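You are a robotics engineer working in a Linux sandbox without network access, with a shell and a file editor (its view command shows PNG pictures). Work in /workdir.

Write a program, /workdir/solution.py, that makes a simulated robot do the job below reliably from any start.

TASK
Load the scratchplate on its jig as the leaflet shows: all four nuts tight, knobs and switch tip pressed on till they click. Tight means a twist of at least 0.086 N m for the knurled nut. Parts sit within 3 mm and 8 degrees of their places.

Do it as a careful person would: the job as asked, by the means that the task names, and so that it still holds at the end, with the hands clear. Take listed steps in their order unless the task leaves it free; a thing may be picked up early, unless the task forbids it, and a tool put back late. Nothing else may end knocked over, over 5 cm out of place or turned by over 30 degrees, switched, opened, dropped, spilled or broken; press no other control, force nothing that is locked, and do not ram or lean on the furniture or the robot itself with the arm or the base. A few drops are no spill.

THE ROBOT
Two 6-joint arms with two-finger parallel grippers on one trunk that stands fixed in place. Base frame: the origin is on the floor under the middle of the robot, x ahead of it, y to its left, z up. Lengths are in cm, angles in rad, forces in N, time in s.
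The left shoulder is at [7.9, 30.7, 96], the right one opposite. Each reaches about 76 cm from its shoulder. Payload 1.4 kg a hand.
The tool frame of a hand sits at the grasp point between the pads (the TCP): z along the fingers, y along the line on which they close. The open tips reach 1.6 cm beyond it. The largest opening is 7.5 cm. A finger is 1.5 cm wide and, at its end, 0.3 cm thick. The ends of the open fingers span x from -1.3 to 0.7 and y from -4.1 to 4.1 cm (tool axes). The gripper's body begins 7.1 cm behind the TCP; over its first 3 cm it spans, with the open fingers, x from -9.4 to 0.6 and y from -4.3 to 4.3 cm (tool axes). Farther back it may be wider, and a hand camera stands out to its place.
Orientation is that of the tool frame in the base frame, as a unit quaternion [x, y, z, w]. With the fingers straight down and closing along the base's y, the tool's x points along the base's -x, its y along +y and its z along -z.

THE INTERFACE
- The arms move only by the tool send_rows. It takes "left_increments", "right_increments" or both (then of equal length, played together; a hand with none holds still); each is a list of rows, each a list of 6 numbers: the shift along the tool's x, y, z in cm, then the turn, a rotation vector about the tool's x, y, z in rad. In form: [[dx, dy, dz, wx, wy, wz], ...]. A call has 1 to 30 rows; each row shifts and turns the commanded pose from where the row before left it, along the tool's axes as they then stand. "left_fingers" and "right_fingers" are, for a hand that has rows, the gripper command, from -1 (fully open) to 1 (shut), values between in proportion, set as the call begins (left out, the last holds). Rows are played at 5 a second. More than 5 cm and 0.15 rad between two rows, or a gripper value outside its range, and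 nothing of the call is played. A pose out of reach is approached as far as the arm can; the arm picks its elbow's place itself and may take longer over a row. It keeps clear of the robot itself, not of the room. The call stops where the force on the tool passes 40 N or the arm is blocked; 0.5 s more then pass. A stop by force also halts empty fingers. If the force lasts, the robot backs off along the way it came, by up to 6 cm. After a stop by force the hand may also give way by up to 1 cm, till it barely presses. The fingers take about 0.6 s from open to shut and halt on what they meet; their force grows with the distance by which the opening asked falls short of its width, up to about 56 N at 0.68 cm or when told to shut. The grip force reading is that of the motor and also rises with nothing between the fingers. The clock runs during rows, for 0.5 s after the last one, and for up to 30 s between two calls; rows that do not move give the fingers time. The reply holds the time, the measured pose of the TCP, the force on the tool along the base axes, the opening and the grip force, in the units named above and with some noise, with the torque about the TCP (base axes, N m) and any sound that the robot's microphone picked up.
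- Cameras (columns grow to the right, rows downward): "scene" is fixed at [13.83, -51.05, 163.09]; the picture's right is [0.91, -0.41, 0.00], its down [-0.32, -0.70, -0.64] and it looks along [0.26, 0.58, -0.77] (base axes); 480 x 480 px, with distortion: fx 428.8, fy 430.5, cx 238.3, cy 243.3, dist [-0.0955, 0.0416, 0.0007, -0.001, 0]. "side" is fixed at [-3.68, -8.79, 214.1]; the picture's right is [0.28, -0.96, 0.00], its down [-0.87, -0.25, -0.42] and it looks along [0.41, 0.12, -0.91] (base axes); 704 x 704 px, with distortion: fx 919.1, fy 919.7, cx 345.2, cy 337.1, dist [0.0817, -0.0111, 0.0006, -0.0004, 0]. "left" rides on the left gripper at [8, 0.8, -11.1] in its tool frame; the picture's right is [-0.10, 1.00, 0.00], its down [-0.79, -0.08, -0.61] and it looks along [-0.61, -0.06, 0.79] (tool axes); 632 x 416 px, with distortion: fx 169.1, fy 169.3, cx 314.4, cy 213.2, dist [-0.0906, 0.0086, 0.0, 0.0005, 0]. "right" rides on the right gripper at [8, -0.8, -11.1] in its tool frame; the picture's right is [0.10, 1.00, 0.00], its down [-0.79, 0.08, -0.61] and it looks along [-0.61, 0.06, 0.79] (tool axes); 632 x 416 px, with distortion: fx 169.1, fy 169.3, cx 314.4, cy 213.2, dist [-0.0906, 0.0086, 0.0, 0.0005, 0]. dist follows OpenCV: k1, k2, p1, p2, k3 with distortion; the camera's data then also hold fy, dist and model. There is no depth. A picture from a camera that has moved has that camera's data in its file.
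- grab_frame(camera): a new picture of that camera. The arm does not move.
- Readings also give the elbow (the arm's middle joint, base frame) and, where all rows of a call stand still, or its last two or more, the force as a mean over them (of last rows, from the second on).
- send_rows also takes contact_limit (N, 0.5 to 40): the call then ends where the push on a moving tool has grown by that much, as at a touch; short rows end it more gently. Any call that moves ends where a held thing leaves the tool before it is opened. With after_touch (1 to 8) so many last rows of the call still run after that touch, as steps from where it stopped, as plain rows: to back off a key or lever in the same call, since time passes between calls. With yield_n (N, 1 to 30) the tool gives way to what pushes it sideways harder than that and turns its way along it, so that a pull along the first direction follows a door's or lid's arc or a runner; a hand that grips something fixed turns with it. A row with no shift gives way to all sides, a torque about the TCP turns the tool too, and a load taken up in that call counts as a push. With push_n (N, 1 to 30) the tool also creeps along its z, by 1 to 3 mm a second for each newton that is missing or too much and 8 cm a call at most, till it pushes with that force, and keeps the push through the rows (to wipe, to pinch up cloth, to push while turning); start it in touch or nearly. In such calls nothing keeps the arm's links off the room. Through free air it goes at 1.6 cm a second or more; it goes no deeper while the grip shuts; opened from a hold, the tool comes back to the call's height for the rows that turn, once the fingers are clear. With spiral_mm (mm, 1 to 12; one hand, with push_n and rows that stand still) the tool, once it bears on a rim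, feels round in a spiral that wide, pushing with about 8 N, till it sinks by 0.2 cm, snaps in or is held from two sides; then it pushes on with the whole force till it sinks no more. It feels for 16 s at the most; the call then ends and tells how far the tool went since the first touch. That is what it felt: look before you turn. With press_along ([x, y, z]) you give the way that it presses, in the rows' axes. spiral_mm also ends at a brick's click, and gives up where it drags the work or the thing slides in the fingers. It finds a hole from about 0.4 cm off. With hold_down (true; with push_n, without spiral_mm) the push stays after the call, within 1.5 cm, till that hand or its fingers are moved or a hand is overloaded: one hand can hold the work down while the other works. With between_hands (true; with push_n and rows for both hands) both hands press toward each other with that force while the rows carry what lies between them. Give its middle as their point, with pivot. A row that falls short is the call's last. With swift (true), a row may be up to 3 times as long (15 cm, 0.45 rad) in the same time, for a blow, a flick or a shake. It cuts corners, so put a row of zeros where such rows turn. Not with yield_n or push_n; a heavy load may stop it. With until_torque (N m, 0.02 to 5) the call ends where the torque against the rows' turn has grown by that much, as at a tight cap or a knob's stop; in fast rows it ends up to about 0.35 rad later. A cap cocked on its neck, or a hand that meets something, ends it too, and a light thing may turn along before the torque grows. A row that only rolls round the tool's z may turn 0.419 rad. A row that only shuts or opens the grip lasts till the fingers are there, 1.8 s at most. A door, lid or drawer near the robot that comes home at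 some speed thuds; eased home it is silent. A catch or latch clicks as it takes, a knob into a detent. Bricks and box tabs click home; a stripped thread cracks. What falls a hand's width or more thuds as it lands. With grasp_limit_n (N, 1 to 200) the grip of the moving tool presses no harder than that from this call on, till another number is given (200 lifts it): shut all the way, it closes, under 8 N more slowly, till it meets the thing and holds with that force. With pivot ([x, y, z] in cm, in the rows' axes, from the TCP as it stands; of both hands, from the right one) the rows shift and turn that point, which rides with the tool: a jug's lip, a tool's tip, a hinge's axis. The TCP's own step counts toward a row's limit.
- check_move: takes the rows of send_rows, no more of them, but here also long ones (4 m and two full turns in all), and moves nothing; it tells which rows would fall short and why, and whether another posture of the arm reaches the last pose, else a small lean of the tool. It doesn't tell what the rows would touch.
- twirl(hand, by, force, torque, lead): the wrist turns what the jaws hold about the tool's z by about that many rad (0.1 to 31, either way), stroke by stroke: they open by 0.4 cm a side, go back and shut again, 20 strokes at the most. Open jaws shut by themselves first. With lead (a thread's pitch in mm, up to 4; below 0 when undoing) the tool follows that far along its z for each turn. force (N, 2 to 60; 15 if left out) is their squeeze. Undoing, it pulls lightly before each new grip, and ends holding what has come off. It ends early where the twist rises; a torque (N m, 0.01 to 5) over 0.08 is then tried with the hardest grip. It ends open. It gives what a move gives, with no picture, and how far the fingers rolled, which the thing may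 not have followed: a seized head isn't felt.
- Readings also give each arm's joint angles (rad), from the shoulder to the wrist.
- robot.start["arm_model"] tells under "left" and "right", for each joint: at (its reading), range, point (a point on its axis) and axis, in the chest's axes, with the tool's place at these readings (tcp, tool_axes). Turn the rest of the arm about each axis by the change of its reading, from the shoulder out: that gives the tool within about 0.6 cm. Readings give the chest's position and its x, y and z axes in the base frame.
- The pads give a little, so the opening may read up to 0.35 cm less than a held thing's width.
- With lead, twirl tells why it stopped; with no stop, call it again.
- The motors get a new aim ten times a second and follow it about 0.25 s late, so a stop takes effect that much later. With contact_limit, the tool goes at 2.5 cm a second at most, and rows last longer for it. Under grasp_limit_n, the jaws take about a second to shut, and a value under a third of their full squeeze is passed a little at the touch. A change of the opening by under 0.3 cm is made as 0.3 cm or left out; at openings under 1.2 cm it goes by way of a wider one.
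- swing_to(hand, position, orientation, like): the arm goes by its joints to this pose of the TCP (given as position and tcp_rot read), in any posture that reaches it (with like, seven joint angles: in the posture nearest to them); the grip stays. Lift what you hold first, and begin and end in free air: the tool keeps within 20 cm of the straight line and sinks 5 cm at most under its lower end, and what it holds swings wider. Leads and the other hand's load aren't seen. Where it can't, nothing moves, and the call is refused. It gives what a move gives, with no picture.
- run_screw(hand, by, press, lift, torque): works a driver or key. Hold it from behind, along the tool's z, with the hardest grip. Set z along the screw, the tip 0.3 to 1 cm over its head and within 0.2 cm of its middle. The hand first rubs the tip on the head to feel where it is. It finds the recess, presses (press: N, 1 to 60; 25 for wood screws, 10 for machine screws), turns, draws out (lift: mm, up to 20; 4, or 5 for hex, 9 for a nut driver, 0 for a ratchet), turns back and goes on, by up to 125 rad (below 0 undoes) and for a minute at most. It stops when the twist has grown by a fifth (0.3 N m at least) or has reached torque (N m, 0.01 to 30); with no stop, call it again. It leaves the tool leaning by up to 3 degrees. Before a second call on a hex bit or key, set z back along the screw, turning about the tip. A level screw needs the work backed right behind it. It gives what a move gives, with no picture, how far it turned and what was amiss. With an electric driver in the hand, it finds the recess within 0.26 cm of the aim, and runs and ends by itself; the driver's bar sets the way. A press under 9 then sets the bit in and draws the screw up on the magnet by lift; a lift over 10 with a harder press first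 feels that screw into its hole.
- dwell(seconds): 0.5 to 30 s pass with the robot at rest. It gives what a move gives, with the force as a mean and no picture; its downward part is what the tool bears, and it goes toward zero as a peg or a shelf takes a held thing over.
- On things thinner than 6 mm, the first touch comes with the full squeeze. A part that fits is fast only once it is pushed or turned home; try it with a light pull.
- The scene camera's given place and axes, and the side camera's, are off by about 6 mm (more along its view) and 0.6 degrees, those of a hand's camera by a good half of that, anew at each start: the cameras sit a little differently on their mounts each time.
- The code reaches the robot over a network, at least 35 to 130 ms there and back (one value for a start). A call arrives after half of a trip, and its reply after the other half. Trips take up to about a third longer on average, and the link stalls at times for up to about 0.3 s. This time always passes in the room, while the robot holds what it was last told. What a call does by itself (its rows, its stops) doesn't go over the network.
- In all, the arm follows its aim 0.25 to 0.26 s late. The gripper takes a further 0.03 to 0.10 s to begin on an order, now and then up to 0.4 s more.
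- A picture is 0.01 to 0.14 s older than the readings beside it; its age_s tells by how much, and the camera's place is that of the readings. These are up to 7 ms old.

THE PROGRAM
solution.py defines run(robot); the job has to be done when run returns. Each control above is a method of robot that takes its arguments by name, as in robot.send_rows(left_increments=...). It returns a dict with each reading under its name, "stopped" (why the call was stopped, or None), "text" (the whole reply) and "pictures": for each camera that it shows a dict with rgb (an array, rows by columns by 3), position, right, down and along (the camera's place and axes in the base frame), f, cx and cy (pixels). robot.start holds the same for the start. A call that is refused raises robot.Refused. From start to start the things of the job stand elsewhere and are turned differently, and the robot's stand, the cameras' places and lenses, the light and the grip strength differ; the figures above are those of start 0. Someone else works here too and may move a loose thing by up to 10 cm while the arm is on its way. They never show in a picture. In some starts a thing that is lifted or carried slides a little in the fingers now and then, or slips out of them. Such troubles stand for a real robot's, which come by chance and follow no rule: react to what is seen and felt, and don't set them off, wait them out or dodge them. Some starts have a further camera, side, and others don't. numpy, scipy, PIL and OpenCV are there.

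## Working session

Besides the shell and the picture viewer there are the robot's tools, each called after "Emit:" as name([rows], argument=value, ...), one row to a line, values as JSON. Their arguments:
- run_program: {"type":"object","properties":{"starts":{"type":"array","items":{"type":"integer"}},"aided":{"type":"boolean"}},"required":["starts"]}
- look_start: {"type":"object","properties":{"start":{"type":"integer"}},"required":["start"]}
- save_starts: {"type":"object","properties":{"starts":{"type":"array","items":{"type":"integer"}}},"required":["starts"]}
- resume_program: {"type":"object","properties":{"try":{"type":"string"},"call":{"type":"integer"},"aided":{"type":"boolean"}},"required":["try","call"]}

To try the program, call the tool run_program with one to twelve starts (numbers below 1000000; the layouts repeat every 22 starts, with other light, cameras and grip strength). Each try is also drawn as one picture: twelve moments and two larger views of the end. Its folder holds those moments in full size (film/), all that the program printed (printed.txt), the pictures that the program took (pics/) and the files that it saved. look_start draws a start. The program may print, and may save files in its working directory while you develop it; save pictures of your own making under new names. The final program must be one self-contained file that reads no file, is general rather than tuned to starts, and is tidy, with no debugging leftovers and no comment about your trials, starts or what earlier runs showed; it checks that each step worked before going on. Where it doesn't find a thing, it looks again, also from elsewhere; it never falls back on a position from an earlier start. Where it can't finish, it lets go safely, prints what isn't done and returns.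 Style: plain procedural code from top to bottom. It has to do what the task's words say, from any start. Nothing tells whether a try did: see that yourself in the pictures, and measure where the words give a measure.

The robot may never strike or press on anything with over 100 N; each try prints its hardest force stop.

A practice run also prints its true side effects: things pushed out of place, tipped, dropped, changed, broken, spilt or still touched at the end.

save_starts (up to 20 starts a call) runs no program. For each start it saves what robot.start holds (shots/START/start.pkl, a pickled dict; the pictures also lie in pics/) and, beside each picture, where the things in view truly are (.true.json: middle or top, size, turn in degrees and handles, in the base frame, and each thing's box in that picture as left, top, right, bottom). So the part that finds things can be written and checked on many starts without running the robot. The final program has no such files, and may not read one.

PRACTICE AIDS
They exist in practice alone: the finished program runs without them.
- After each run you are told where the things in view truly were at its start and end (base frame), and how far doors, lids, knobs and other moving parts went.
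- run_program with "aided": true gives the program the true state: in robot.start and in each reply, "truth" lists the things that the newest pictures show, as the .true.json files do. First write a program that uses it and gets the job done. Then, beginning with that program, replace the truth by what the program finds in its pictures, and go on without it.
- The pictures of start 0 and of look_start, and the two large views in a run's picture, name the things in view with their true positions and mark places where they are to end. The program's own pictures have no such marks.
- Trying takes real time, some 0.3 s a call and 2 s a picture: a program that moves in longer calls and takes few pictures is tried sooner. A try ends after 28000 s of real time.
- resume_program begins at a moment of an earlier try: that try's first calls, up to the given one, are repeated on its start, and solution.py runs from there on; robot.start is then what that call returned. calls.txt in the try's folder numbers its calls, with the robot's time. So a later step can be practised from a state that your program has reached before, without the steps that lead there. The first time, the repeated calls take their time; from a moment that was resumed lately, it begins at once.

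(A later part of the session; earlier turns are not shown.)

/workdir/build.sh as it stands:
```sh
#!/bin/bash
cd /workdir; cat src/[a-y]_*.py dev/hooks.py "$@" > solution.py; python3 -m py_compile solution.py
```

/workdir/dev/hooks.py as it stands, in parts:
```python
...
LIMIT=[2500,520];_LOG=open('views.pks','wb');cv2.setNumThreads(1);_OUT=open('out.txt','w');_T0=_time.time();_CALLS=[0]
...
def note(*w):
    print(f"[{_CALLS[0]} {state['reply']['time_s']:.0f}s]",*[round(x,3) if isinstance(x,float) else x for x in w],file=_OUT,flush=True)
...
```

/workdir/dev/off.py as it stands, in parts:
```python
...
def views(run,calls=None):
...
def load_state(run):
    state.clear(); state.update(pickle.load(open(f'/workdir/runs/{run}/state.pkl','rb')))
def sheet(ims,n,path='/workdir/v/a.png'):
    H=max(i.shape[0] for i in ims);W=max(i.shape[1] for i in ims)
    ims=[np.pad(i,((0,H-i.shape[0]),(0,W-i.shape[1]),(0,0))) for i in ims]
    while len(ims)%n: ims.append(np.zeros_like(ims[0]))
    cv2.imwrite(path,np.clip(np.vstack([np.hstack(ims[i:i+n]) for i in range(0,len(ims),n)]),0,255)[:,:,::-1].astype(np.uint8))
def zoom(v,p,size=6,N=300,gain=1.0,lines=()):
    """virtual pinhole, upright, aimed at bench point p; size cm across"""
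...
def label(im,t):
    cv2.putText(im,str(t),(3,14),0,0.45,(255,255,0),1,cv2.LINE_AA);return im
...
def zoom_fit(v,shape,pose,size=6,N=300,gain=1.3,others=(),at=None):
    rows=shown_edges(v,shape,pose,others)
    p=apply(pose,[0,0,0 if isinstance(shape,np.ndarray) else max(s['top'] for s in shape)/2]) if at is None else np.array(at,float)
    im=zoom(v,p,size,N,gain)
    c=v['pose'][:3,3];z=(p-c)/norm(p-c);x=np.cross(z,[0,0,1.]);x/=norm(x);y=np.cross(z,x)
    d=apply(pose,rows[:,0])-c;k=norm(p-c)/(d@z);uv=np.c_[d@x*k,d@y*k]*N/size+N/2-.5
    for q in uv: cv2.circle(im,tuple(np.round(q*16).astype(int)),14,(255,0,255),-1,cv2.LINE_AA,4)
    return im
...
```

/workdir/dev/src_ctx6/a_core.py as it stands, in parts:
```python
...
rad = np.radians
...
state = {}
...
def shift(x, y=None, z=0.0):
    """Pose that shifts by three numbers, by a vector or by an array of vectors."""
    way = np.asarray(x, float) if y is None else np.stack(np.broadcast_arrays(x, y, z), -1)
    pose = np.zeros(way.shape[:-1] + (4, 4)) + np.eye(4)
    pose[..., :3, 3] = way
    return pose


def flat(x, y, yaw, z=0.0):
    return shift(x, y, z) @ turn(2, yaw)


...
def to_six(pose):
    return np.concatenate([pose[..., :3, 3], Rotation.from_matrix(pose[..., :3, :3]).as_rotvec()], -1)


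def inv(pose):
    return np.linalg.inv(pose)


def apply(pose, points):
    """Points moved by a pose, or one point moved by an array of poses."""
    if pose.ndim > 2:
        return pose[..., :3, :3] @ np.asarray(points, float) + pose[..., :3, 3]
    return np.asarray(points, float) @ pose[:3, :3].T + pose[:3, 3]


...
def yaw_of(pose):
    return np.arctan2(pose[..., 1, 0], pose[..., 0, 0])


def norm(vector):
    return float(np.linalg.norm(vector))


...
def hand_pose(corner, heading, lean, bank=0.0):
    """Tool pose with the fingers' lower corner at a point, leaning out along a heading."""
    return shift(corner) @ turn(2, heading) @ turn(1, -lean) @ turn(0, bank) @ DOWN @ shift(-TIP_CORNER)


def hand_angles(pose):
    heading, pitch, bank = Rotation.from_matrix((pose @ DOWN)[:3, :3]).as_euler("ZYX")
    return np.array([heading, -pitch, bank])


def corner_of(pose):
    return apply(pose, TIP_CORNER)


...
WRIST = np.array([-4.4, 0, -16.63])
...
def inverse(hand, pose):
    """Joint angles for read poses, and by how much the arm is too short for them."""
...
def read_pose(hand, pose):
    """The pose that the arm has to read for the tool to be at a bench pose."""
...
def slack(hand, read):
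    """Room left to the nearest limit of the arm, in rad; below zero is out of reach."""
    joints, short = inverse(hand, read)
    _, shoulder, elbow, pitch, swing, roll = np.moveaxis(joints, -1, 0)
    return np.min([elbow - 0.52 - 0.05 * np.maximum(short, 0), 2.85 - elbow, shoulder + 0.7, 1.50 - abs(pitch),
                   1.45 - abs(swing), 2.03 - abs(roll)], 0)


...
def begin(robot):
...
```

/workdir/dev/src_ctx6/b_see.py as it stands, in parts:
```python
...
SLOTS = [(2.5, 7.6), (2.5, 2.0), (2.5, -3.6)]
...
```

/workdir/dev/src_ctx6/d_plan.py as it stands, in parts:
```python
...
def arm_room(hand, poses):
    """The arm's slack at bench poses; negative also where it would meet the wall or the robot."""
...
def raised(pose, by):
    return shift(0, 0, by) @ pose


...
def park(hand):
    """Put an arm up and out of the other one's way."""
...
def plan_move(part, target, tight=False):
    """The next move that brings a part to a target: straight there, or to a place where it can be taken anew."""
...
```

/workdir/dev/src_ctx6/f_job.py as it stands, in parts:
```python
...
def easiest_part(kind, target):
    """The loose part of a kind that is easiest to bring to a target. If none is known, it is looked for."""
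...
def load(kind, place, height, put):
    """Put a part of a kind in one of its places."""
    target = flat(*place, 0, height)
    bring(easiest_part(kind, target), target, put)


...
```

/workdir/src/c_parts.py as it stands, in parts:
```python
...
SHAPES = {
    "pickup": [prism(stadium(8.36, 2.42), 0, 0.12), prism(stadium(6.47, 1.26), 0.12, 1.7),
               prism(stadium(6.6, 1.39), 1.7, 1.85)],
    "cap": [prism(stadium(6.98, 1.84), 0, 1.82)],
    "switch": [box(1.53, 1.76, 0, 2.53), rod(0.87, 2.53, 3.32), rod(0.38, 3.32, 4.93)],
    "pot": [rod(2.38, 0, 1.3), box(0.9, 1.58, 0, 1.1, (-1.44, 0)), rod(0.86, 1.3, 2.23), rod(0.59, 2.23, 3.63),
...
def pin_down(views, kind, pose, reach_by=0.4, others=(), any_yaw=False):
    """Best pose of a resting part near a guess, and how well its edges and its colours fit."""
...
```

```bash
cd /workdir; sed -n '/plan pot/,/plan jack/p' runs/019_start42/out.txt | grep -v "rub \|align" | cut -c1-190; cat > dev/s2.py <<'E'
exec(open('/workdir/dev/off.py').read())
import re
run='019_start42';txt=open('runs/%s/out.txt'%run).read();load_state(run)
L=txt.split('\n');ims=[];k=None;calls=[]
for l in L:
    if ' pick ' in l: k=l.split()[3]
    if k=='pot' and ('  fit' in l or '  held' in l or 'sits?' in l): calls.append(int(l[1:].split()[0]))
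for v in views(run,calls):
    T=[t for t in v['truth'] if 'potent' in t['name']];c=corner_of(v['tool'])
    Ps=[inv(v['bench'])@flat(t['centre'][0],t['centre'][1],rad(t['yaw']+90),t['foot_top_z'][0])@shift(0.35,0,0) for t in T]
    P=min(Ps,key=lambda P:norm(P[:2,3]-c[:2]))
    P2,e,col=pin_down([v],'pot',P,0.6)
    ims.append(label(zoom(v,apply(P2,(0,0,1.5)),6,380,1.3),v['call']));ims.append(label(zoom_fit(v,SHAPES['pot'],P2,6,380),'%.2f dyaw %.1f'%(e,np.degrees(yaw_of(inv(P)@P2)))))
sheet(ims,4)
E
python3 dev/s2.py
```

```text
[405 740s] plan pot left True -0.2
[408 750s] pick pot left [-0.685  0.4    0.   ]
[409 750s]   fit 0.301 0.463 [ 0.024 -0.041  0.    -0.    -0.     0.005] (111, 113)
[411 755s]   lag [ 0.166 -0.013  0.14   0.002 -0.001 -0.001] width 2.27 2.38 49.7 ('T', [-16.5, -27.0], -115.0, 1, [0.0, 3.7])
[412 755s]   held 0.448 [-0.238  0.014 -0.035  0.004 -0.002  0.005] (82, 91)
[416 765s]   slid? 0.205 0.241 [ 0.9   -0.    -0.675 -0.     0.     0.   ] [-4.648  0.092  3.874] ('T', [-5.4, 0.3], -98.0, 1, [3.9, 7.6])
[420 772s]   first [ 0.131 -0.002  0.452  0.    -0.003  0.002] (239, 248) ('T', [-5.4, 0.2], -99.0, 0, [2.6, 6.3])
[424 781s]   rubbed [ 0.274  0.069  0.446  0.004 -0.004  0.09 ] (244, 250) ('T', [-5.3, 0.2], -94.0, 1, [2.6, 6.3])
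[427 784s]   slid? 0.242 0.26 [ 0.3   -0.    -0.225 -0.    -0.     0.   ] [-4.747 -0.064  2.725] ('T', [-5.5, 0.1], -99.0, 1, [2.7, 6.5])
[431 790s]   first [ 0.188  0.018  0.45  -0.001 -0.008  0.003] (240, 245) ('T', [-5.4, 0.2], -99.0, 0, [2.6, 6.3])
[437 808s]   rubbed [ 0.358  0.021  0.438 -0.004 -0.005  0.105] (247, 255) ('T', [-5.2, 0.1], -94.0, 0, [2.6, 6.3])
[440 811s]   slid? 0.256 0.268 [ 0.3    0.    -0.225 -0.     0.    -0.   ] [-4.914 -0.136  2.818] ('T', [-5.7, 0.0], -100.0, 1, [2.8, 6.6])
[447 822s]   first [-0.026  0.092  0.437  0.005 -0.002  0.004] (238, 243) ('T', [-5.6, 0.2], -99.0, 1, [2.6, 6.3])
[455 847s]   rubbed [ 0.355 -0.197  0.433 -0.    -0.009 -0.076] (242, 250) ('T', [-5.2, 0.0], -104.0, 1, [2.6, 6.3])
[458 850s]   slid? 0.271 0.281 [ 0.3    0.    -0.225 -0.    -0.    -0.   ] [-4.869  0.082  2.736] ('T', [-5.6, 0.2], -100.0, 1, [2.7, 6.5])
[466 865s]   slid? 0.236 0.254 [-0.3    0.     0.225 -0.    -0.    -0.   ] [-18.002  -4.928   0.636] ('T', [-18.8, -4.9], -86.0, 1, [0.7, 4.4])
[470 875s] plan pot left True -0.2
[471 878s] pick pot left [-0.156  0.4    0.   ]
[472 878s]   fit 0.328 0.477 [-0.32   0.072 -0.    -0.    -0.    -0.173] (191, 193)
[474 884s]   lag [0.02  0.052 0.084 0.002 0.    0.003] width 2.27 2.38 49.9 ('T', [-19.1, -5.1], -95.0, 0, [0.0, 3.7])
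[475 884s]   held 0.386 [-0.082  0.021 -0.044  0.009 -0.001  0.021] (202, 207)
[477 888s]   slid? 0.226 0.251 [ 0.975 -0.    -0.675  0.    -0.15  -0.   ] [-4.884 -0.107  3.786] ('T', [-5.5, 0.0], -98.0, 1, [3.8, 7.5])
[482 897s]   first [ 0.065  0.051  0.51   0.001 -0.006  0.006] (238, 243) ('T', [-5.4, 0.1], -97.0, 0, [2.6, 6.3])
[486 906s]   rubbed [0.048 0.101 0.504 0.008 0.006 0.089] (242, 247) ('T', [-5.4, 0.1], -93.0, 1, [2.6, 6.3])
[489 909s]   slid? 0.248 0.259 [-0.3   -0.     0.225 -0.    -0.    -0.   ] [-4.884  0.063  2.807] ('T', [-5.5, 0.2], -98.0, 1, [2.8, 6.5])
[499 924s]   first [ 0.097 -0.071  0.486  0.003 -0.005  0.005] (242, 248) ('T', [-5.4, 0.0], -98.0, 1, [2.5, 6.3])
[504 938s]   rubbed [-0.006 -0.125  0.077 -0.001  0.001  0.001] (239, 244) ('T', [-5.2, 0.0], -95.0, 2, [2.1, 5.9])
[509 945s]   sits? 0.254 0.262 [-0.04  0.08  0.3   0.    0.    0.  ] ('T', [-5.2, 0.0], -93.0, 0, [2.1, 5.8])
[509 945s] CK pot
[509 945s] plan pot left True -0.2
[512 954s] pick pot left [0.811 0.4   0.   ]
[513 954s]   fit 0.348 0.504 [ 0.084 -0.001  0.    -0.    -0.    -0.005] (97, 97)
[515 960s]   lag [ 0.026  0.092 -0.037 -0.002  0.002  0.005] width 2.29 2.38 49.9 ('T', [-14.5, -20.0], -26.0, 1, [0.0, 3.7])
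[516 960s]   held 0.442 [-0.142  0.038  0.114  0.019  0.002  0.051] (65, 70)
[518 965s]   slid? 0.354 0.364 [ 0.3    0.    -0.225 -0.     0.     0.   ] [-4.757 -4.689  3.829] ('T', [-5.5, -4.6], -92.0, 1, [3.8, 7.6])
[526 978s]   first [ 0.121  0.077  0.492 -0.002 -0.004  0.004] (229, 234) ('T', [-5.4, -4.6], -92.0, 1, [2.6, 6.3])
[530 987s]   rubbed [ 0.144 -0.032  0.421 -0.003 -0.     0.088] (221, 226) ('T', [-5.4, -4.8], -88.0, 2, [2.5, 6.3])
[533 991s]   slid? 0.352 0.372 [ 0.3   -0.    -0.225 -0.     0.     0.   ] [-4.805 -4.674  2.944] ('T', [-5.5, -4.6], -93.0, 2, [2.9, 6.7])
[544 1008s]   first [ 0.086 -0.061  0.433  0.001 -0.006 -0.   ] (231, 237) ('T', [-5.5, -4.8], -94.0, 2, [2.5, 6.3])
[550 1025s]   rubbed [-0.001  0.032  0.035 -0.001  0.001  0.   ] (216, 218) ('T', [-5.2, -4.8], -87.0, 2, [2.1, 5.9])
[555 1033s]   sits? 0.28 0.268 [-0.08   0.     0.2    0.     0.105  0.   ] ('T', [-5.3, -4.8], -89.0, 0, [2.1, 5.8])
[555 1033s] CK pot
[555 1033s] plan jack left True -1.68
```

View /workdir/v/a.png

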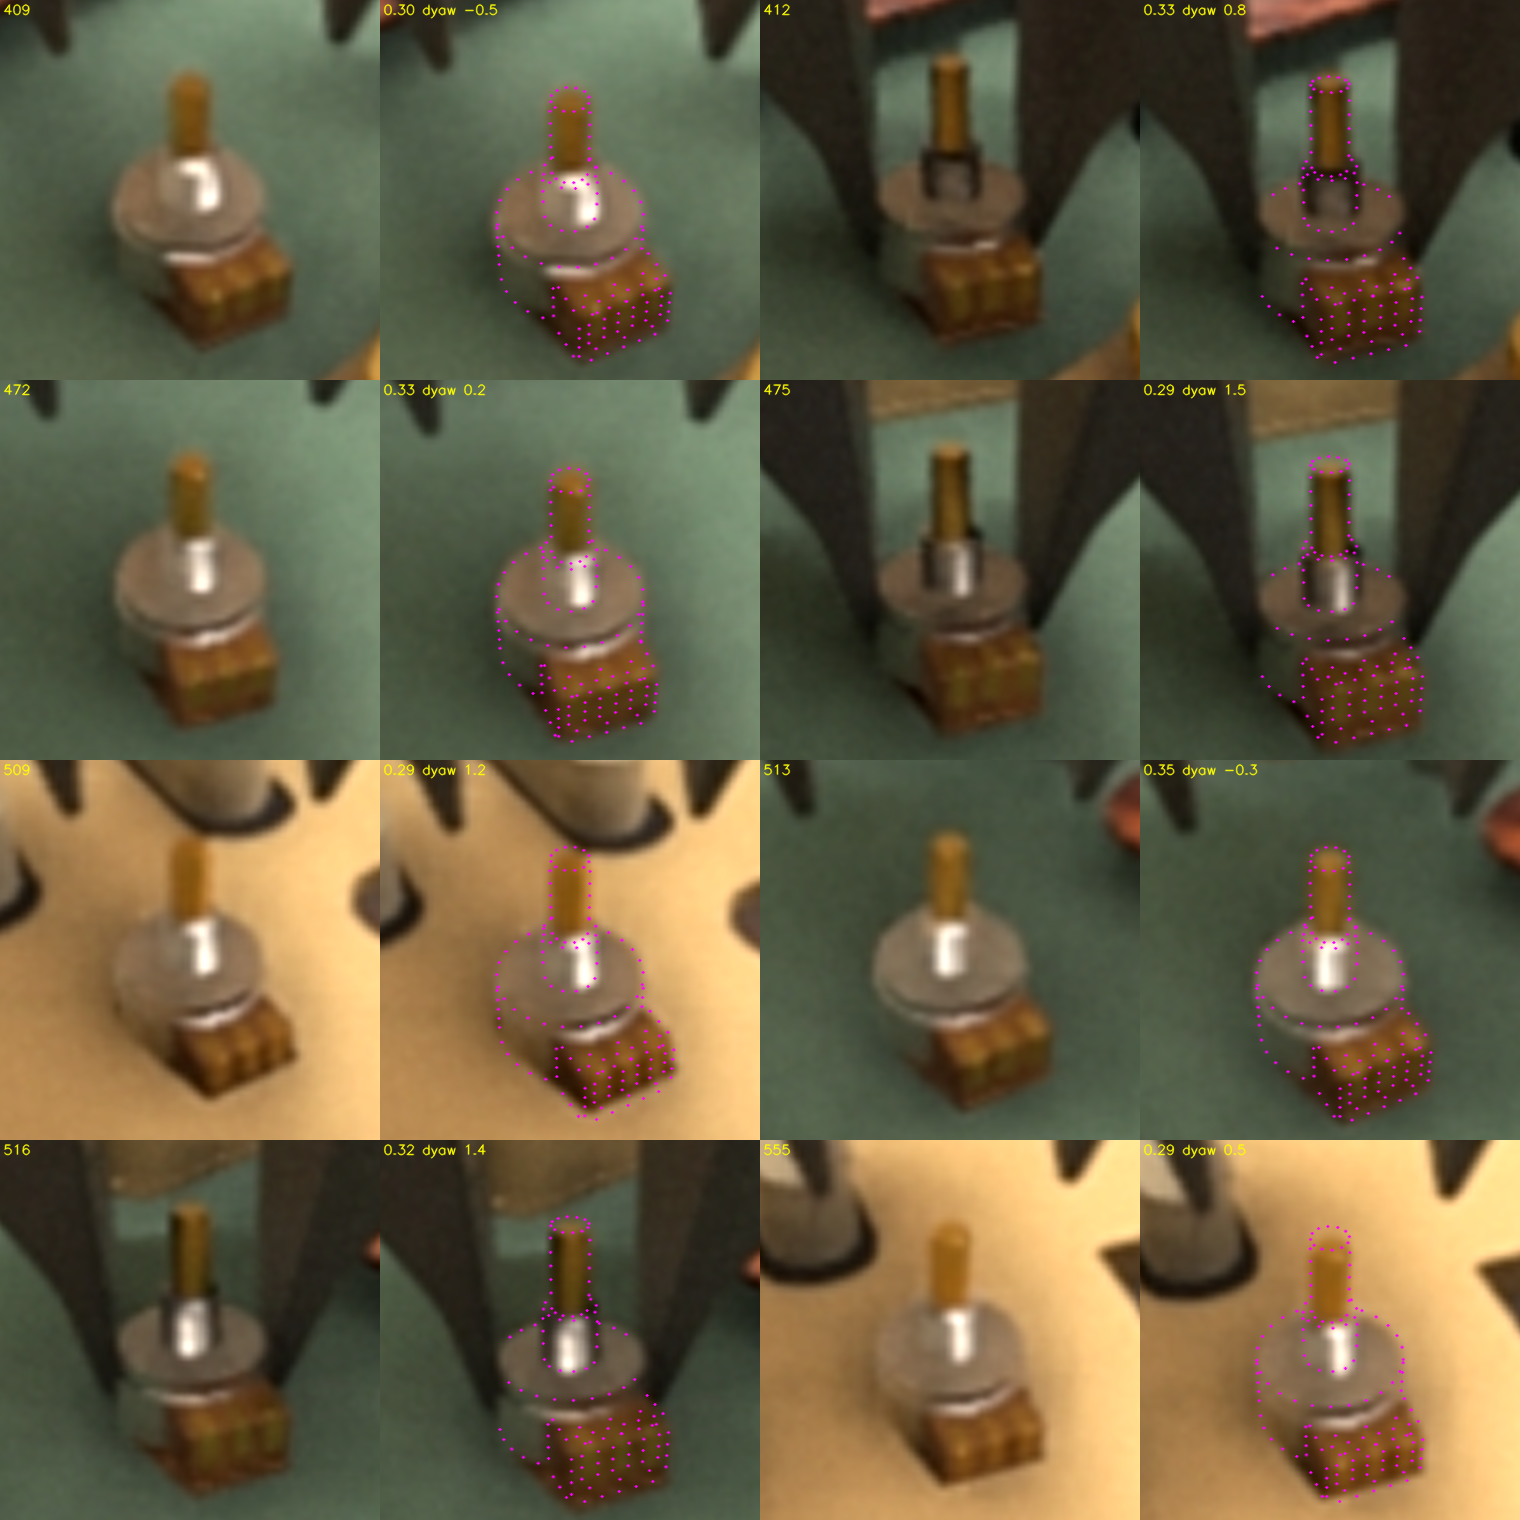

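```bash
cd /workdir; cat > dev/s3.py <<'E'
exec(open('/workdir/dev/off.py').read())
run='019_start42';txt=open('runs/%s/out.txt'%run).read();load_state(run)
L=txt.split('\n');k=None;pairs=[]
for l in L:
    if ' pick ' in l: k=l.split()[3];h=None
    if '  held' in l: h=int(l[1:].split()[0])
    if 'slid?' in l and h and k in('pot','jack','switch'): pairs.append((k,h,int(l[1:].split()[0])));h=None
V={v['call']:v for v in views(run,[c for p in pairs for c in p[1:]])}
NM={'pot':'potent','jack':'jack','switch':'toggle'}
def tru(v,k):
    c=corner_of(v['tool'])
    Ps=[inv(v['bench'])@flat(t['centre'][0],t['centre'][1],rad(t['yaw']+90),t['foot_top_z'][0])@shift(0.4*(k=='pot'),0,0) for t in v['truth'] if NM[k] in t['name']]
    return min(Ps,key=lambda P:norm(P[:2,3]-c[:2]))
ims=[]
for k,a,b in pairs:
    A,B=V[a],V[b];P=tru(A,k);P[2,3]=0
    P2,e,c=pin_down([A],k,P,0.6)
    G=inv(A['tool'])@P2;Q=B['tool']@G;T=tru(B,k)
    print(k,a,b,'bench fit-truth',(P2-P)[:3,3],'hover est-truth',(Q-T)[:3,3],np.degrees(yaw_of(Q)-yaw_of(T)).round(1),'truth',T[:3,3],A['agree'],hand_angles(A['tool']),hand_angles(B['tool']))
    ims.append(zoom_fit(B,SHAPES[k],Q,6,380))
sheet(ims,3)
E
python3 dev/s3.py
```

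```text
pot 412 416 bench fit-truth [0.404 0.102 0.   ] hover est-truth [ 0.394  0.124 -0.022] 0.7 truth [-5.276  0.086  3.9  ] (82, 91) [-0.681  0.399  0.001] [-0.387  0.397  0.   ]
pot 475 477 bench fit-truth [ 0.68   0.187 -0.   ] hover est-truth [ 0.519  0.1   -0.013] 1.6 truth [-5.375 -0.214  3.8  ] (202, 207) [-0.325  0.399 -0.   ] [-0.374  0.399 -0.005]
pot 516 518 bench fit-truth [0.483 0.315 0.   ] hover est-truth [0.578 0.101 0.029] 1.7 truth [-5.366 -4.772  3.8  ] (65, 70) [ 0.812  0.403 -0.003] [-0.338  0.406 -0.001]
jack 560 563 bench fit-truth [ 0.47  -0.076  0.   ] hover est-truth [ 0.532  0.307 -0.103] -357.7 truth [-4.159 -9.857  3.9  ] (0, 0) [-0.998  0.755 -0.001] [0.764 0.744 0.003]
switch 581 583 bench fit-truth [0.396 0.132 0.   ] hover est-truth [0.438 0.207 0.001] 1.1 truth [-5.178  4.542  3.9  ] (153, 160) [ 0.193  0.505 -0.007] [ 0.001  0.504 -0.005]
```

View /workdir/v/a.png

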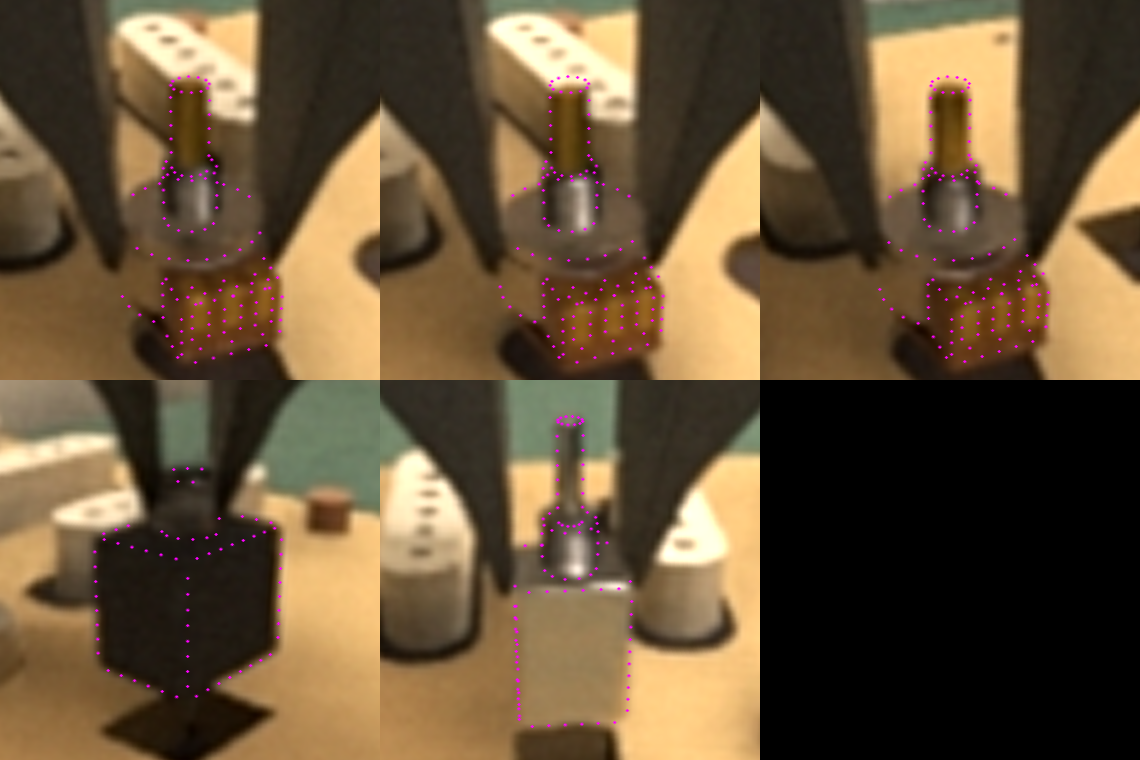

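```bash
cd /workdir; head -12 runs/019_start18/out.txt | cut -c1-420; python3 - <<'E'
exec(open('/workdir/dev/off.py').read())
load_state('019_start18')
print(state['bench'][:3,3],yaw_of(state['bench']),state['wall'])
for p in state['parts']: print(p['kind'],apply(state['bench'],p['pose'][:3,3]),np.degrees(yaw_of(state['bench']@p['pose'])).round())
T=flat(*SLOTS[0],0,2.2)
part=easiest_part('pickup',T);plan=plan_move(part,T);tool=part['pose']@plan['approach'];R=read_pose('left',tool)
print(part['pose'][:3,3],R[:3,3],hand_angles(R),inverse('left',R),arm_room('left',np.array([tool,raised(tool,6)])),apply(R,(8,0,-11.1)),apply(R,WRIST))
E
grep -n "check_move" dev/*.py | head; grep -v "^ *$" runs/019_start27/out.txt | sed -n 14,34p | cut -c1-330
```

```text
[42 56s] plan pickup left True -1.357
[43 56s]   TEXT send_rows left hand out of reach, approached as far as the arm can: row 28 (row 28: the arm would meet the robot's body; short by 0.4 cm and 0.052 rad)
[43 62s] BLOCKED the arm was stopped on its way
[44 64s] plan pickup left True -1.357
[45 64s]   TEXT send_rows left hand out of reach, approached as far as the arm can: row 1 (row 1: the arm would meet the robot's body; short by 1.1 cm and 0.052 rad)
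[45 66s] BLOCKED the arm was stopped on its way
[46 68s] plan pickup left True -1.357
[47 68s]   TEXT send_rows left hand out of reach, approached as far as the arm can: row 2 (row 2: the arm would meet the robot's body; short by 2.8 cm and 0.07 rad)
[47 70s] BLOCKED the arm was stopped on its way
[48 72s] plan pickup left True -1.357
[49 72s]   TEXT send_rows left hand out of reach, approached as far as the arm can: row 1 (row 1: the arm would meet the robot's body; short by 0.5 cm and 0.0 rad)
[49 73s] BLOCKED the arm was stopped on its way
[32.805 58.723 74.   ] 0.7858471572631002 20.89999999999485
plate [61.308 39.478 75.2  ] 53.0
cap [29.542 36.535 74.   ] -140.0
cap [25.395 40.979 74.   ] 50.0
cap [ 9.366 53.151 74.   ] 124.0
pickup [30.322 45.732 74.   ] 137.0
pickup [15.003 64.009 74.   ] 44.0
pickup [17.161 46.186 74.   ] 173.0
jack [41.542 29.625 74.   ] -151.0
pot [47.244 50.429 74.   ] 99.0
pot [49.546 24.613 74.   ] 53.0
knob [46.991 14.686 74.   ] 45.0
knob [42.559 13.101 74.   ] 45.0
strip [37.454 24.883 74.   ] 135.0
nut [31.967 30.41  75.32 ] 45.0
nut [40.076 22.301 75.32 ] 45.0
nut [37.323 25.014 75.32 ] 45.0
nut [34.644 27.71  75.32 ] 45.0
switch [38.135 40.518 74.   ] 179.0
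tip [44.35  35.818 74.42 ] -82.0
[-19.926   2.206   0.   ] [16.775 46.877 76.553] [-0.169  0.222  0.04 ] (array([ 0.96 ,  0.113,  2.694,  0.202, -0.183, -1.112]), np.float64(-34.182331081861264)) [0.137 0.183] [ 6.596 48.16  85.606] [17.281 46.116 93.731]
dev/e4.py:16:    r=state['robot'].check_move(**{h+'_increments':[to_six(inv(state[h]['command'])@read_pose(h,P)).tolist()]}); return r
dev/hooks.py:17:                if L and n!='check_move': note('  TEXT',n,' | '.join(L)[:600])
[69 102s]   fit 0.706 0.602 [ 0.042 -0.032  0.     0.     0.    -0.002] (297, 309)
[71 108s]   lag [-0.02   0.045 -0.035 -0.001 -0.001  0.002] width 1.34 1.39 27.1 ('T', [2.5, 7.6], 90.0, 1, [2.2, 4.2])
[72 108s]   held 0.577 [ 0.02   0.006  0.01  -0.008  0.001 -0.007] (294, 315)
[74 111s]   slid? 0.581 0.614 [-0.3   0.   -0.75  0.   -0.15  0.  ] [2.454 7.582 3.903] ('T', [2.5, 7.5], 89.0, 1, [3.6, 5.6])
[77 116s]   align [ 0.12  -0.033 -0.035 -0.002 -0.006 -0.001] (297, 313)
[80 121s]   align [ 0.121 -0.033 -0.007 -0.003 -0.006  0.   ] (295, 313)
[83 125s]   align [ 0.12  -0.036  0.05  -0.001 -0.008 -0.   ] (298, 314)
[85 129s]   first [ 0.12  -0.033  0.295 -0.001 -0.004 -0.   ] (294, 314) ('T', [2.5, 7.6], 89.0, 1, [2.2, 4.2])
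[87 135s]     rub 0.07 0.195 [ 0.193 -0.11   0.075]
[88 139s]     rub 0.14 0.195 [ 0.249 -0.086 -0.   ]
[89 139s]   rubbed [ 0.125  0.002  0.321 -0.002 -0.012  0.01 ] (294, 314) ('T', [2.5, 7.6], 90.0, 1, [2.2, 4.2])
[91 141s]   slid? 0.678 0.7 [ 0.3    0.    -0.225  0.     0.     0.   ] [2.367 7.603 2.582] ('T', [2.5, 7.6], 90.0, 1, [2.3, 4.3])
[94 146s]   align [ 0.138 -0.021 -0.077  0.001 -0.005 -0.004] (298, 314)
[97 150s]   align [-0.127 -0.031  0.129  0.001  0.004 -0.   ] (303, 317)
[100 155s]   align [-0.104 -0.017  0.186  0.001  0.005  0.001] (306, 318)
[102 159s]   first [-0.673  0.024  0.592  0.001  0.027 -0.003] (292, 311) ('T', [3.3, 7.5], 89.0, 2, [2.4, 4.6])
[104 164s]     rub 0.08 0.467 [-0.434  0.03  -0.195]
[105 168s]     rub 0.15 0.525 [-0.238  0.004 -0.057]
[106 172s]     rub 0.22 0.565 [-0.167 -0.021 -0.039]
[107 175s]     rub 0.15 0.567 [-0.218  0.003  0.001]
[108 175s]   rubbed [-0.379  0.045  0.627  0.001  0.012  0.009] (298, 312) ('T', [3.0, 7.5], 90.0, 1, [2.5, 4.5])
```

```bash
cd /workdir; cat dev/e4.py | sed -n 8,45p; grep -rh "check\|would" runs/00[3-6]*/printed.txt runs/00[3-6]*/out.txt 2>/dev/null | head -8 | cut -c1-400; grep -v "^ *$" runs/019_start27/out.txt | sed -n '35,50p' | cut -c1-250; ls runs/019_start18/film
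```

```text
            P=shift(*(np.array(spot)-back*u-apply(P,[8,0,-11])[:2]))@P
            if reach(hand,P)>0.1: return P
def best_lean(hand,corner,heading,lo=0.0):
    for lean in np.arange(lo,1.0,0.05):
        if reach(hand,hand_pose(corner,heading,lean))>0.1: return hand_pose(corner,heading,lean)
def park(hand):
    P=true_pose(hand,hand_pose((28,{'left':30,'right':-38}[hand],95),0,0)); move(hand,P,step=4)
def probe(h,P):
    r=state['robot'].check_move(**{h+'_increments':[to_six(inv(state[h]['command'])@read_pose(h,P)).tolist()]}); return r
def main(robot):
    begin(robot); park('right'); find_jig(); note('bench',state['bench'][:3,3],yaw_of(state['bench']))
    h='left'
    v=look(h,empty=True,rough=True)
    for k,spot in enumerate(((-8,6),(-19,9),(-19,-6),(-19,-22),(-19,-38),(-6,-32),(-4,-14))):
        P=lookout(h,spot,13); move(h,P,rest=1,opening=7.5); pred=where(h)
        v=look(h,empty=True,rough=k<1); note(k,corner_of(P),hand_angles(P),v['agree'],to_six(inv(pred)@v['tool']))
    for k,(c,hd,ln) in enumerate((((-2,-4,7),-0.5,0.45),((2,4,7),0.4,0.6),((-12,-8,9),0.7,0.1))):
        P=best_lean(h,c,hd,ln)
        if P is None: note('skip',c); continue
        move(h,P,rest=1,opening=[5,3.5,7.5][k%3]); pred=where(h)
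        v=look(h,empty=True); note(k,hand_angles(P),v['agree'],to_six(inv(pred)@v['tool']))
    if EXTRA:
        fingers(h,0,60)
        for c in ((-5,15.8,1.0),(-10.5,-5,1.0) if abs(state['bench'][1,3]-33)>2 else (-11.5,4,1.0)):
            P=best_lean(h,c,0,0.2); settle(h,shift(0,0,6)@P,P); v=look(h)
            for k in range(1,7):
                move(h,shift(0,0,-0.3*k)@P,rest=2); v=look(h,steady=False)
                note('touch',k,corner_of(where(h)),corner_of(v['tool']),reading(h,'ft_force'),v['agree'])
                if reading(h,'ft_force')[2]>8: break
            move(h,shift(0,0,7)@P)
        fingers(h,7.5)
        for x in (25,30,35,40):
            for ln in (-0.7,0,0.5,0.8,1.1):
                P=true_pose(h,hand_pose((x,20,76),-0.3,ln)); r=probe(h,P); note(x,ln,round(reach(h,P),2),r['text'][:250].replace('\n',' | '))
    park(h); h='right'
    for k,spot in enumerate(((-14,-20),(-6,-22),(-6,-38),(-20,-40),(-20,-26)) if abs(yaw_of(state['bench']))<0.3 else ()):
        P=lookout(h,spot,13); move(h,P,rest=1,opening=7.5); pred=where(h)
        v=look(h,empty=True,rough=len(state[h]['sights'])<1); note(k,corner_of(P),hand_angles(P),v['agree'],to_six(inv(pred)@v['tool']))
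!! None ['left hand out of reach, approached as far as the arm can: row 5 (row 5: the arm would meet the other arm; short by 2.5 cm and 0.07 rad)']
[110 178s]   slid? 0.632 0.634 [ 0.3  0.  -0.3  0.   0.  -0. ] [2.636 7.586 2.837] ('T', [2.7, 7.6], 89.0, 1, [2.5, 4.5])
[113 182s]   align [-0.109 -0.062  0.056  0.001  0.002 -0.003] (305, 316)
[116 187s]   align [-0.156 -0.032  0.036  0.001  0.007 -0.   ] (302, 315)
[119 191s]   align [-0.088 -0.071  0.152 -0.001  0.    -0.001] (305, 317)
[121 195s]   first [-0.321 -0.121  0.661 -0.005  0.014 -0.002] (305, 315) ('T', [2.9, 7.7], 89.0, 1, [2.6, 4.5])
[123 201s]     rub 0.1 0.521 [-0.328  0.047 -0.249]
[124 204s]     rub 0.2 0.561 [-0.192  0.052 -0.037]
[125 208s]     rub 0.3 0.61 [-0.141 -0.074 -0.048]
[126 212s]     rub 0.37 0.59 [-0.094  0.061  0.021]
[127 216s]     rub 0.25 0.629 [-0.166 -0.081 -0.039]
[128 219s]     rub 0.15 0.589 [-0.093  0.002  0.04 ]
[129 219s]   rubbed [-0.249  0.012  0.67  -0.002  0.006 -0.013] (302, 315) ('T', [2.8, 7.6], 89.0, 0, [2.6, 4.5])
[131 222s]   slid? 0.62 0.636 [ 0.375  0.    -0.3    0.    -0.     0.   ] [2.633 7.585 2.858] ('T', [2.7, 7.6], 89.0, 0, [2.6, 4.5])
[134 226s]   align [-0.081 -0.076  0.079 -0.003  0.003 -0.003] (306, 315)
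[137 231s]   align [-0.027 -0.117  0.086 -0.005  0.002 -0.001] (304, 317)
[139 234s]   align [-0.023 -0.064  0.056 -0.003  0.008  0.001] (296, 309)
00_0s.png
01_6s.png
02_18s.png
03_32s.png
04_44s.png
05_55s.png
06_62s.png
07_73s.png
08_85s.png
09_98s.png
10_111s.png
11_118s.png
```

View /workdir/runs/019_start18/film.png

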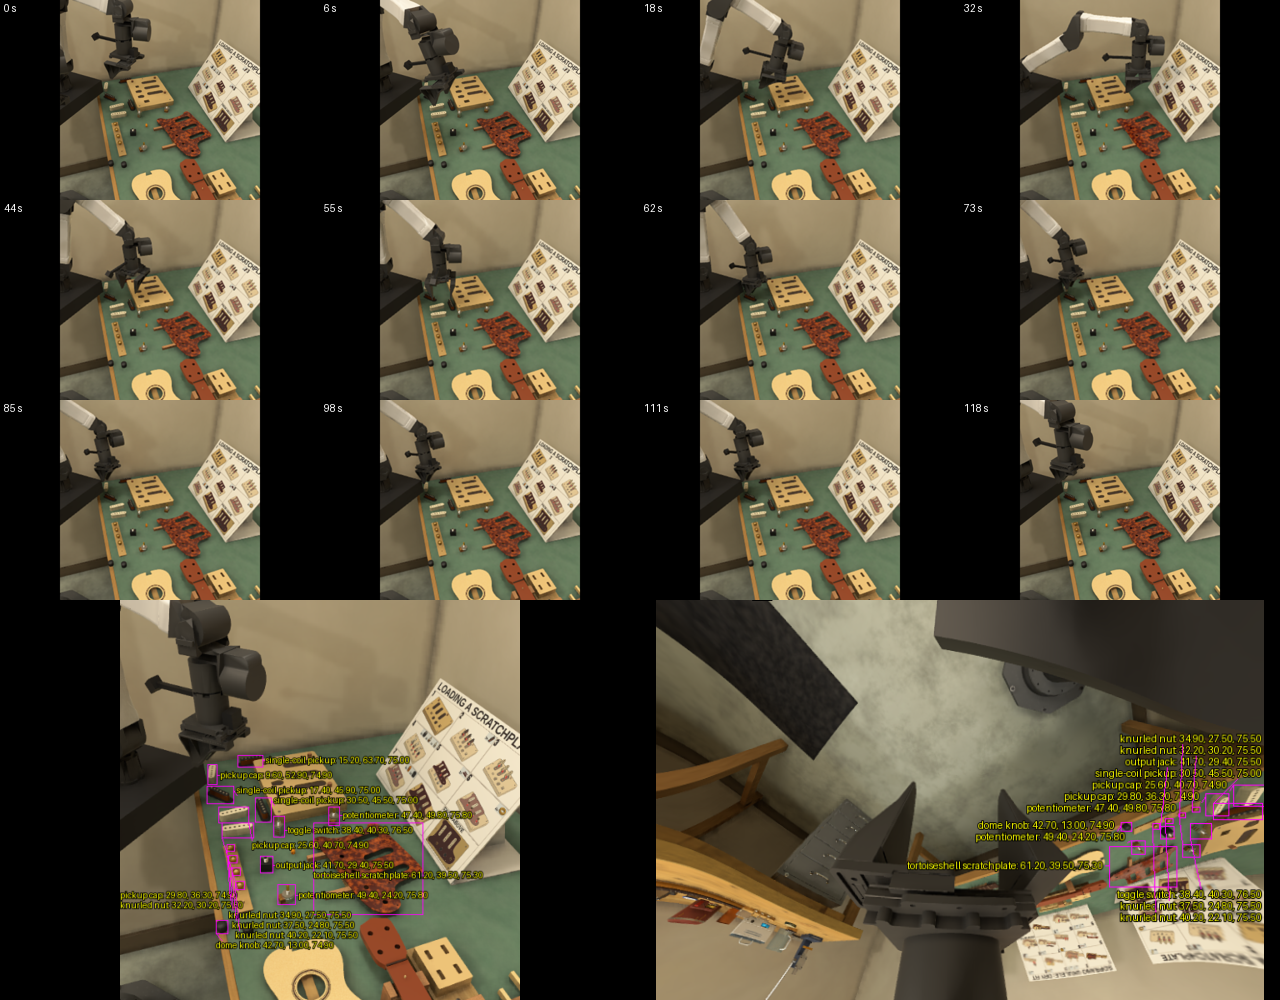

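```bash
cd /workdir; grep -n "plan \|pick \|BLOCK\|TEXT\|align" runs/019_start27/out.txt | sed -n '1,4p;17,34p' | cut -c1-260
cat > dev/body.py <<'E'
def main(robot):
    begin(robot);park('right');h='left';rng=np.random.default_rng(1);D=[];LIMIT[1]=5000
    t=_time.time()
    while _time.time()-t<200 and len(D)<900:
        az=rng.uniform(-1.9,1.9);r=rng.uniform(10,36)
        c=np.array([6+r*np.cos(az),30+r*np.sin(az),rng.uniform(74.5,94)])
        P=hand_pose(c,az+rng.uniform(-1.9,1.9),rng.uniform(-0.6,1.0),rng.uniform(-0.3,0.3)*(rng.random()<0.3))
        if slack(h,P)<0.0 or c[0]<2: continue
        x=robot.check_move(left_increments=[to_six(inv(state[h]['command'])@P).tolist()])
        D.append((P,x['text']))
    _pk.dump(D,open('D.pkl','wb'));note(len(D),[k for k in x])
E
./build.sh dev/body.py
```

```text
1:[42 47s] plan pickup left True -0.28
2:[43 52s] pick pickup left [-0.312  0.5    0.   ]
7:[52 73s]   align [ 0.07   0.046 -0.162  0.001  0.001 -0.003] (298, 316)
8:[55 78s]   align [-0.115  0.043  0.126 -0.002  0.002  0.001] (303, 319)
48:[134 226s]   align [-0.081 -0.076  0.079 -0.003  0.003 -0.003] (306, 315)
49:[137 231s]   align [-0.027 -0.117  0.086 -0.005  0.002 -0.001] (304, 317)
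50:[139 234s]   align [-0.023 -0.064  0.056 -0.003  0.008  0.001] (296, 309)
51:[139 234s] BLOCKED a pose is out of reach
52:[140 236s] BLOCKED a pose is out of reach
53:[141 238s] BLOCKED a pose is out of reach
54:[142 239s] BLOCKED a pose is out of reach
55:[143 241s] BLOCKED a pose is out of reach
56:[144 243s] BLOCKED a pose is out of reach
57:[145 243s]   TEXT send_rows left hand out of reach, approached as far as the arm can: row 3 (row 3: the arm can't take that pose from this posture; short by 0.8 cm and 0.0 rad)
58:[145 245s] BLOCKED a pose is out of reach
59:[146 245s]   TEXT send_rows left hand out of reach, approached as far as the arm can: row 1 (row 1: the arm can't take that pose from this posture; short by 0.8 cm and 0.0 rad)
60:[146 246s] BLOCKED a pose is out of reach
61:[147 246s]   TEXT send_rows left hand out of reach, approached as far as the arm can: row 1 (row 1: the arm can't take that pose from this posture; short by 0.8 cm and 0.0 rad)
62:[147 247s] BLOCKED a pose is out of reach
63:[148 247s]   TEXT send_rows left hand out of reach, approached as far as the arm can: row 1 (row 1: the arm can't take that pose from this posture; short by 0.7 cm and 0.0 rad)
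64:[148 248s] BLOCKED a pose is out of reach
65:[149 248s]   TEXT send_rows left hand out of reach, approached as far as the arm can: row 1 (row 1: the arm can't take that pose from this posture; short by 0.8 cm and 0.0 rad)
```

Emit:
run_program(starts=[18], aided=true)

```text
start 18: the program ran to its end; ended at 123 s after 892 calls; force stops 0; side effects: none; picture: runs/022_start18/film.png
truly, at the start (base frame, cm): single-coil pickup middle [17.4, 45.9, 75.0], turned 83.0 degrees; pickup cap middle [9.6, 52.9, 74.9], turned -146.0 degrees; single-coil pickup middle [15.2, 63.7, 75.0], turned 134.0 degrees; pickup cap middle [25.6, 40.7, 74.9], turned -40.0 degrees; single-coil pickup middle [30.5, 45.5, 75.0], turned -133.0 degrees; pickup cap middle [29.8, 36.3, 74.9], turned -50.0 degrees; toggle switch middle [38.4, 40.3, 76.5], turned 92.0 degrees; potentiometer middle [47.4, 49.8, 75.8], turned 8.0 degrees; potentiometer middle [49.4, 24.2, 75.8], turned -38.0 degrees; output jack middle [41.7, 29.4, 75.5], turned -61.0 degrees; tortoiseshell scratchplate middle [61.2, 39.5, 75.3], turned -37.0 degrees; knurled nut middle [32.2, 30.2, 75.5], turned -45.0 degrees; knurled nut middle [34.9, 27.5, 75.5], turned -45.0 degrees; knurled nut middle [37.5, 24.8, 75.5], turned -45.0 degrees; knurled nut middle [40.2, 22.1, 75.5], turned -45.0 degrees; dome knob middle [42.7, 13.0, 74.9], turned 129.0 degrees
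truly, at the end (base frame, cm): single-coil pickup middle [17.4, 45.9, 75.0], turned 83.0 degrees; pickup cap middle [9.6, 52.9, 74.9], turned -146.0 degrees; single-coil pickup middle [15.2, 63.7, 75.0], turned 134.0 degrees; pickup cap middle [25.6, 40.7, 74.9], turned -40.0 degrees; single-coil pickup middle [30.5, 45.5, 75.0], turned -133.0 degrees; pickup cap middle [29.8, 36.3, 74.9], turned -50.0 degrees; toggle switch middle [38.4, 40.3, 76.5], turned 92.0 degrees; potentiometer middle [47.4, 49.8, 75.8], turned 8.0 degrees; potentiometer middle [49.4, 24.2, 75.8], turned -38.0 degrees; output jack middle [41.7, 29.4, 75.5], turned -61.0 degrees; tortoiseshell scratchplate middle [61.2, 39.5, 75.3], turned -37.0 degrees; knurled nut middle [32.2, 30.2, 75.5], turned -45.0 degrees; knurled nut middle [34.9, 27.5, 75.5], turned -45.0 degrees; knurled nut middle [37.5, 24.8, 75.5], turned -45.0 degrees; knurled nut middle [40.2, 22.1, 75.5], turned -45.0 degrees; dome knob middle [42.7, 13.0, 74.9], turned 129.0 degrees
```

```bash
cd /workdir; cat runs/022_start18/out.txt | cut -c1-300; python3 - <<'E'
import pickle,re,collections
D=pickle.load(open('/workdir/runs/022_start18/D.pkl','rb'))
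C=collections.Counter(re.sub(r'-?\d+\.?\d*','#',t) for P,t in D)
for t,n in C.most_common(12): print(n,t[:330].replace('\n',' | '))
E
```

```text
[892 3s] 891 ['stopped', 'text', 'left hand would fall short', 'truth', 'pictures']
[892 3s] real 202.042 cpu 1.717 rss 91
636 every row is in reach
161 left hand would fall short: row # (row #: the arm would meet the robot's body; short by # cm and # rad; no clear posture reaches the last pose from here)
65 left hand would fall short: row # (row #: the arm would meet the robot's body; short by # cm and # rad; no clear posture reaches the last pose from here; it does with the tool turned by [#, #, #] rad about the base axes)
18 left hand would fall short: row # (row #: the arm would meet the robot's body; short by # cm and # rad; another posture of the arm reaches the last pose)
5 left hand would fall short: row # (row #: joint # at its end (# is at the shoulder); short by # cm and # rad; no clear posture reaches the last pose from here)
4 left hand would fall short: row # (row #: joint # at its end (# is at the shoulder); short by # cm and # rad; another posture of the arm reaches the last pose)
2 left hand would fall short: row # (row #: joint # at its end (# is at the shoulder); short by # cm and # rad; no clear posture reaches the last pose from here; it does with the tool turned by [#, #, #] rad about the base axes)
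```

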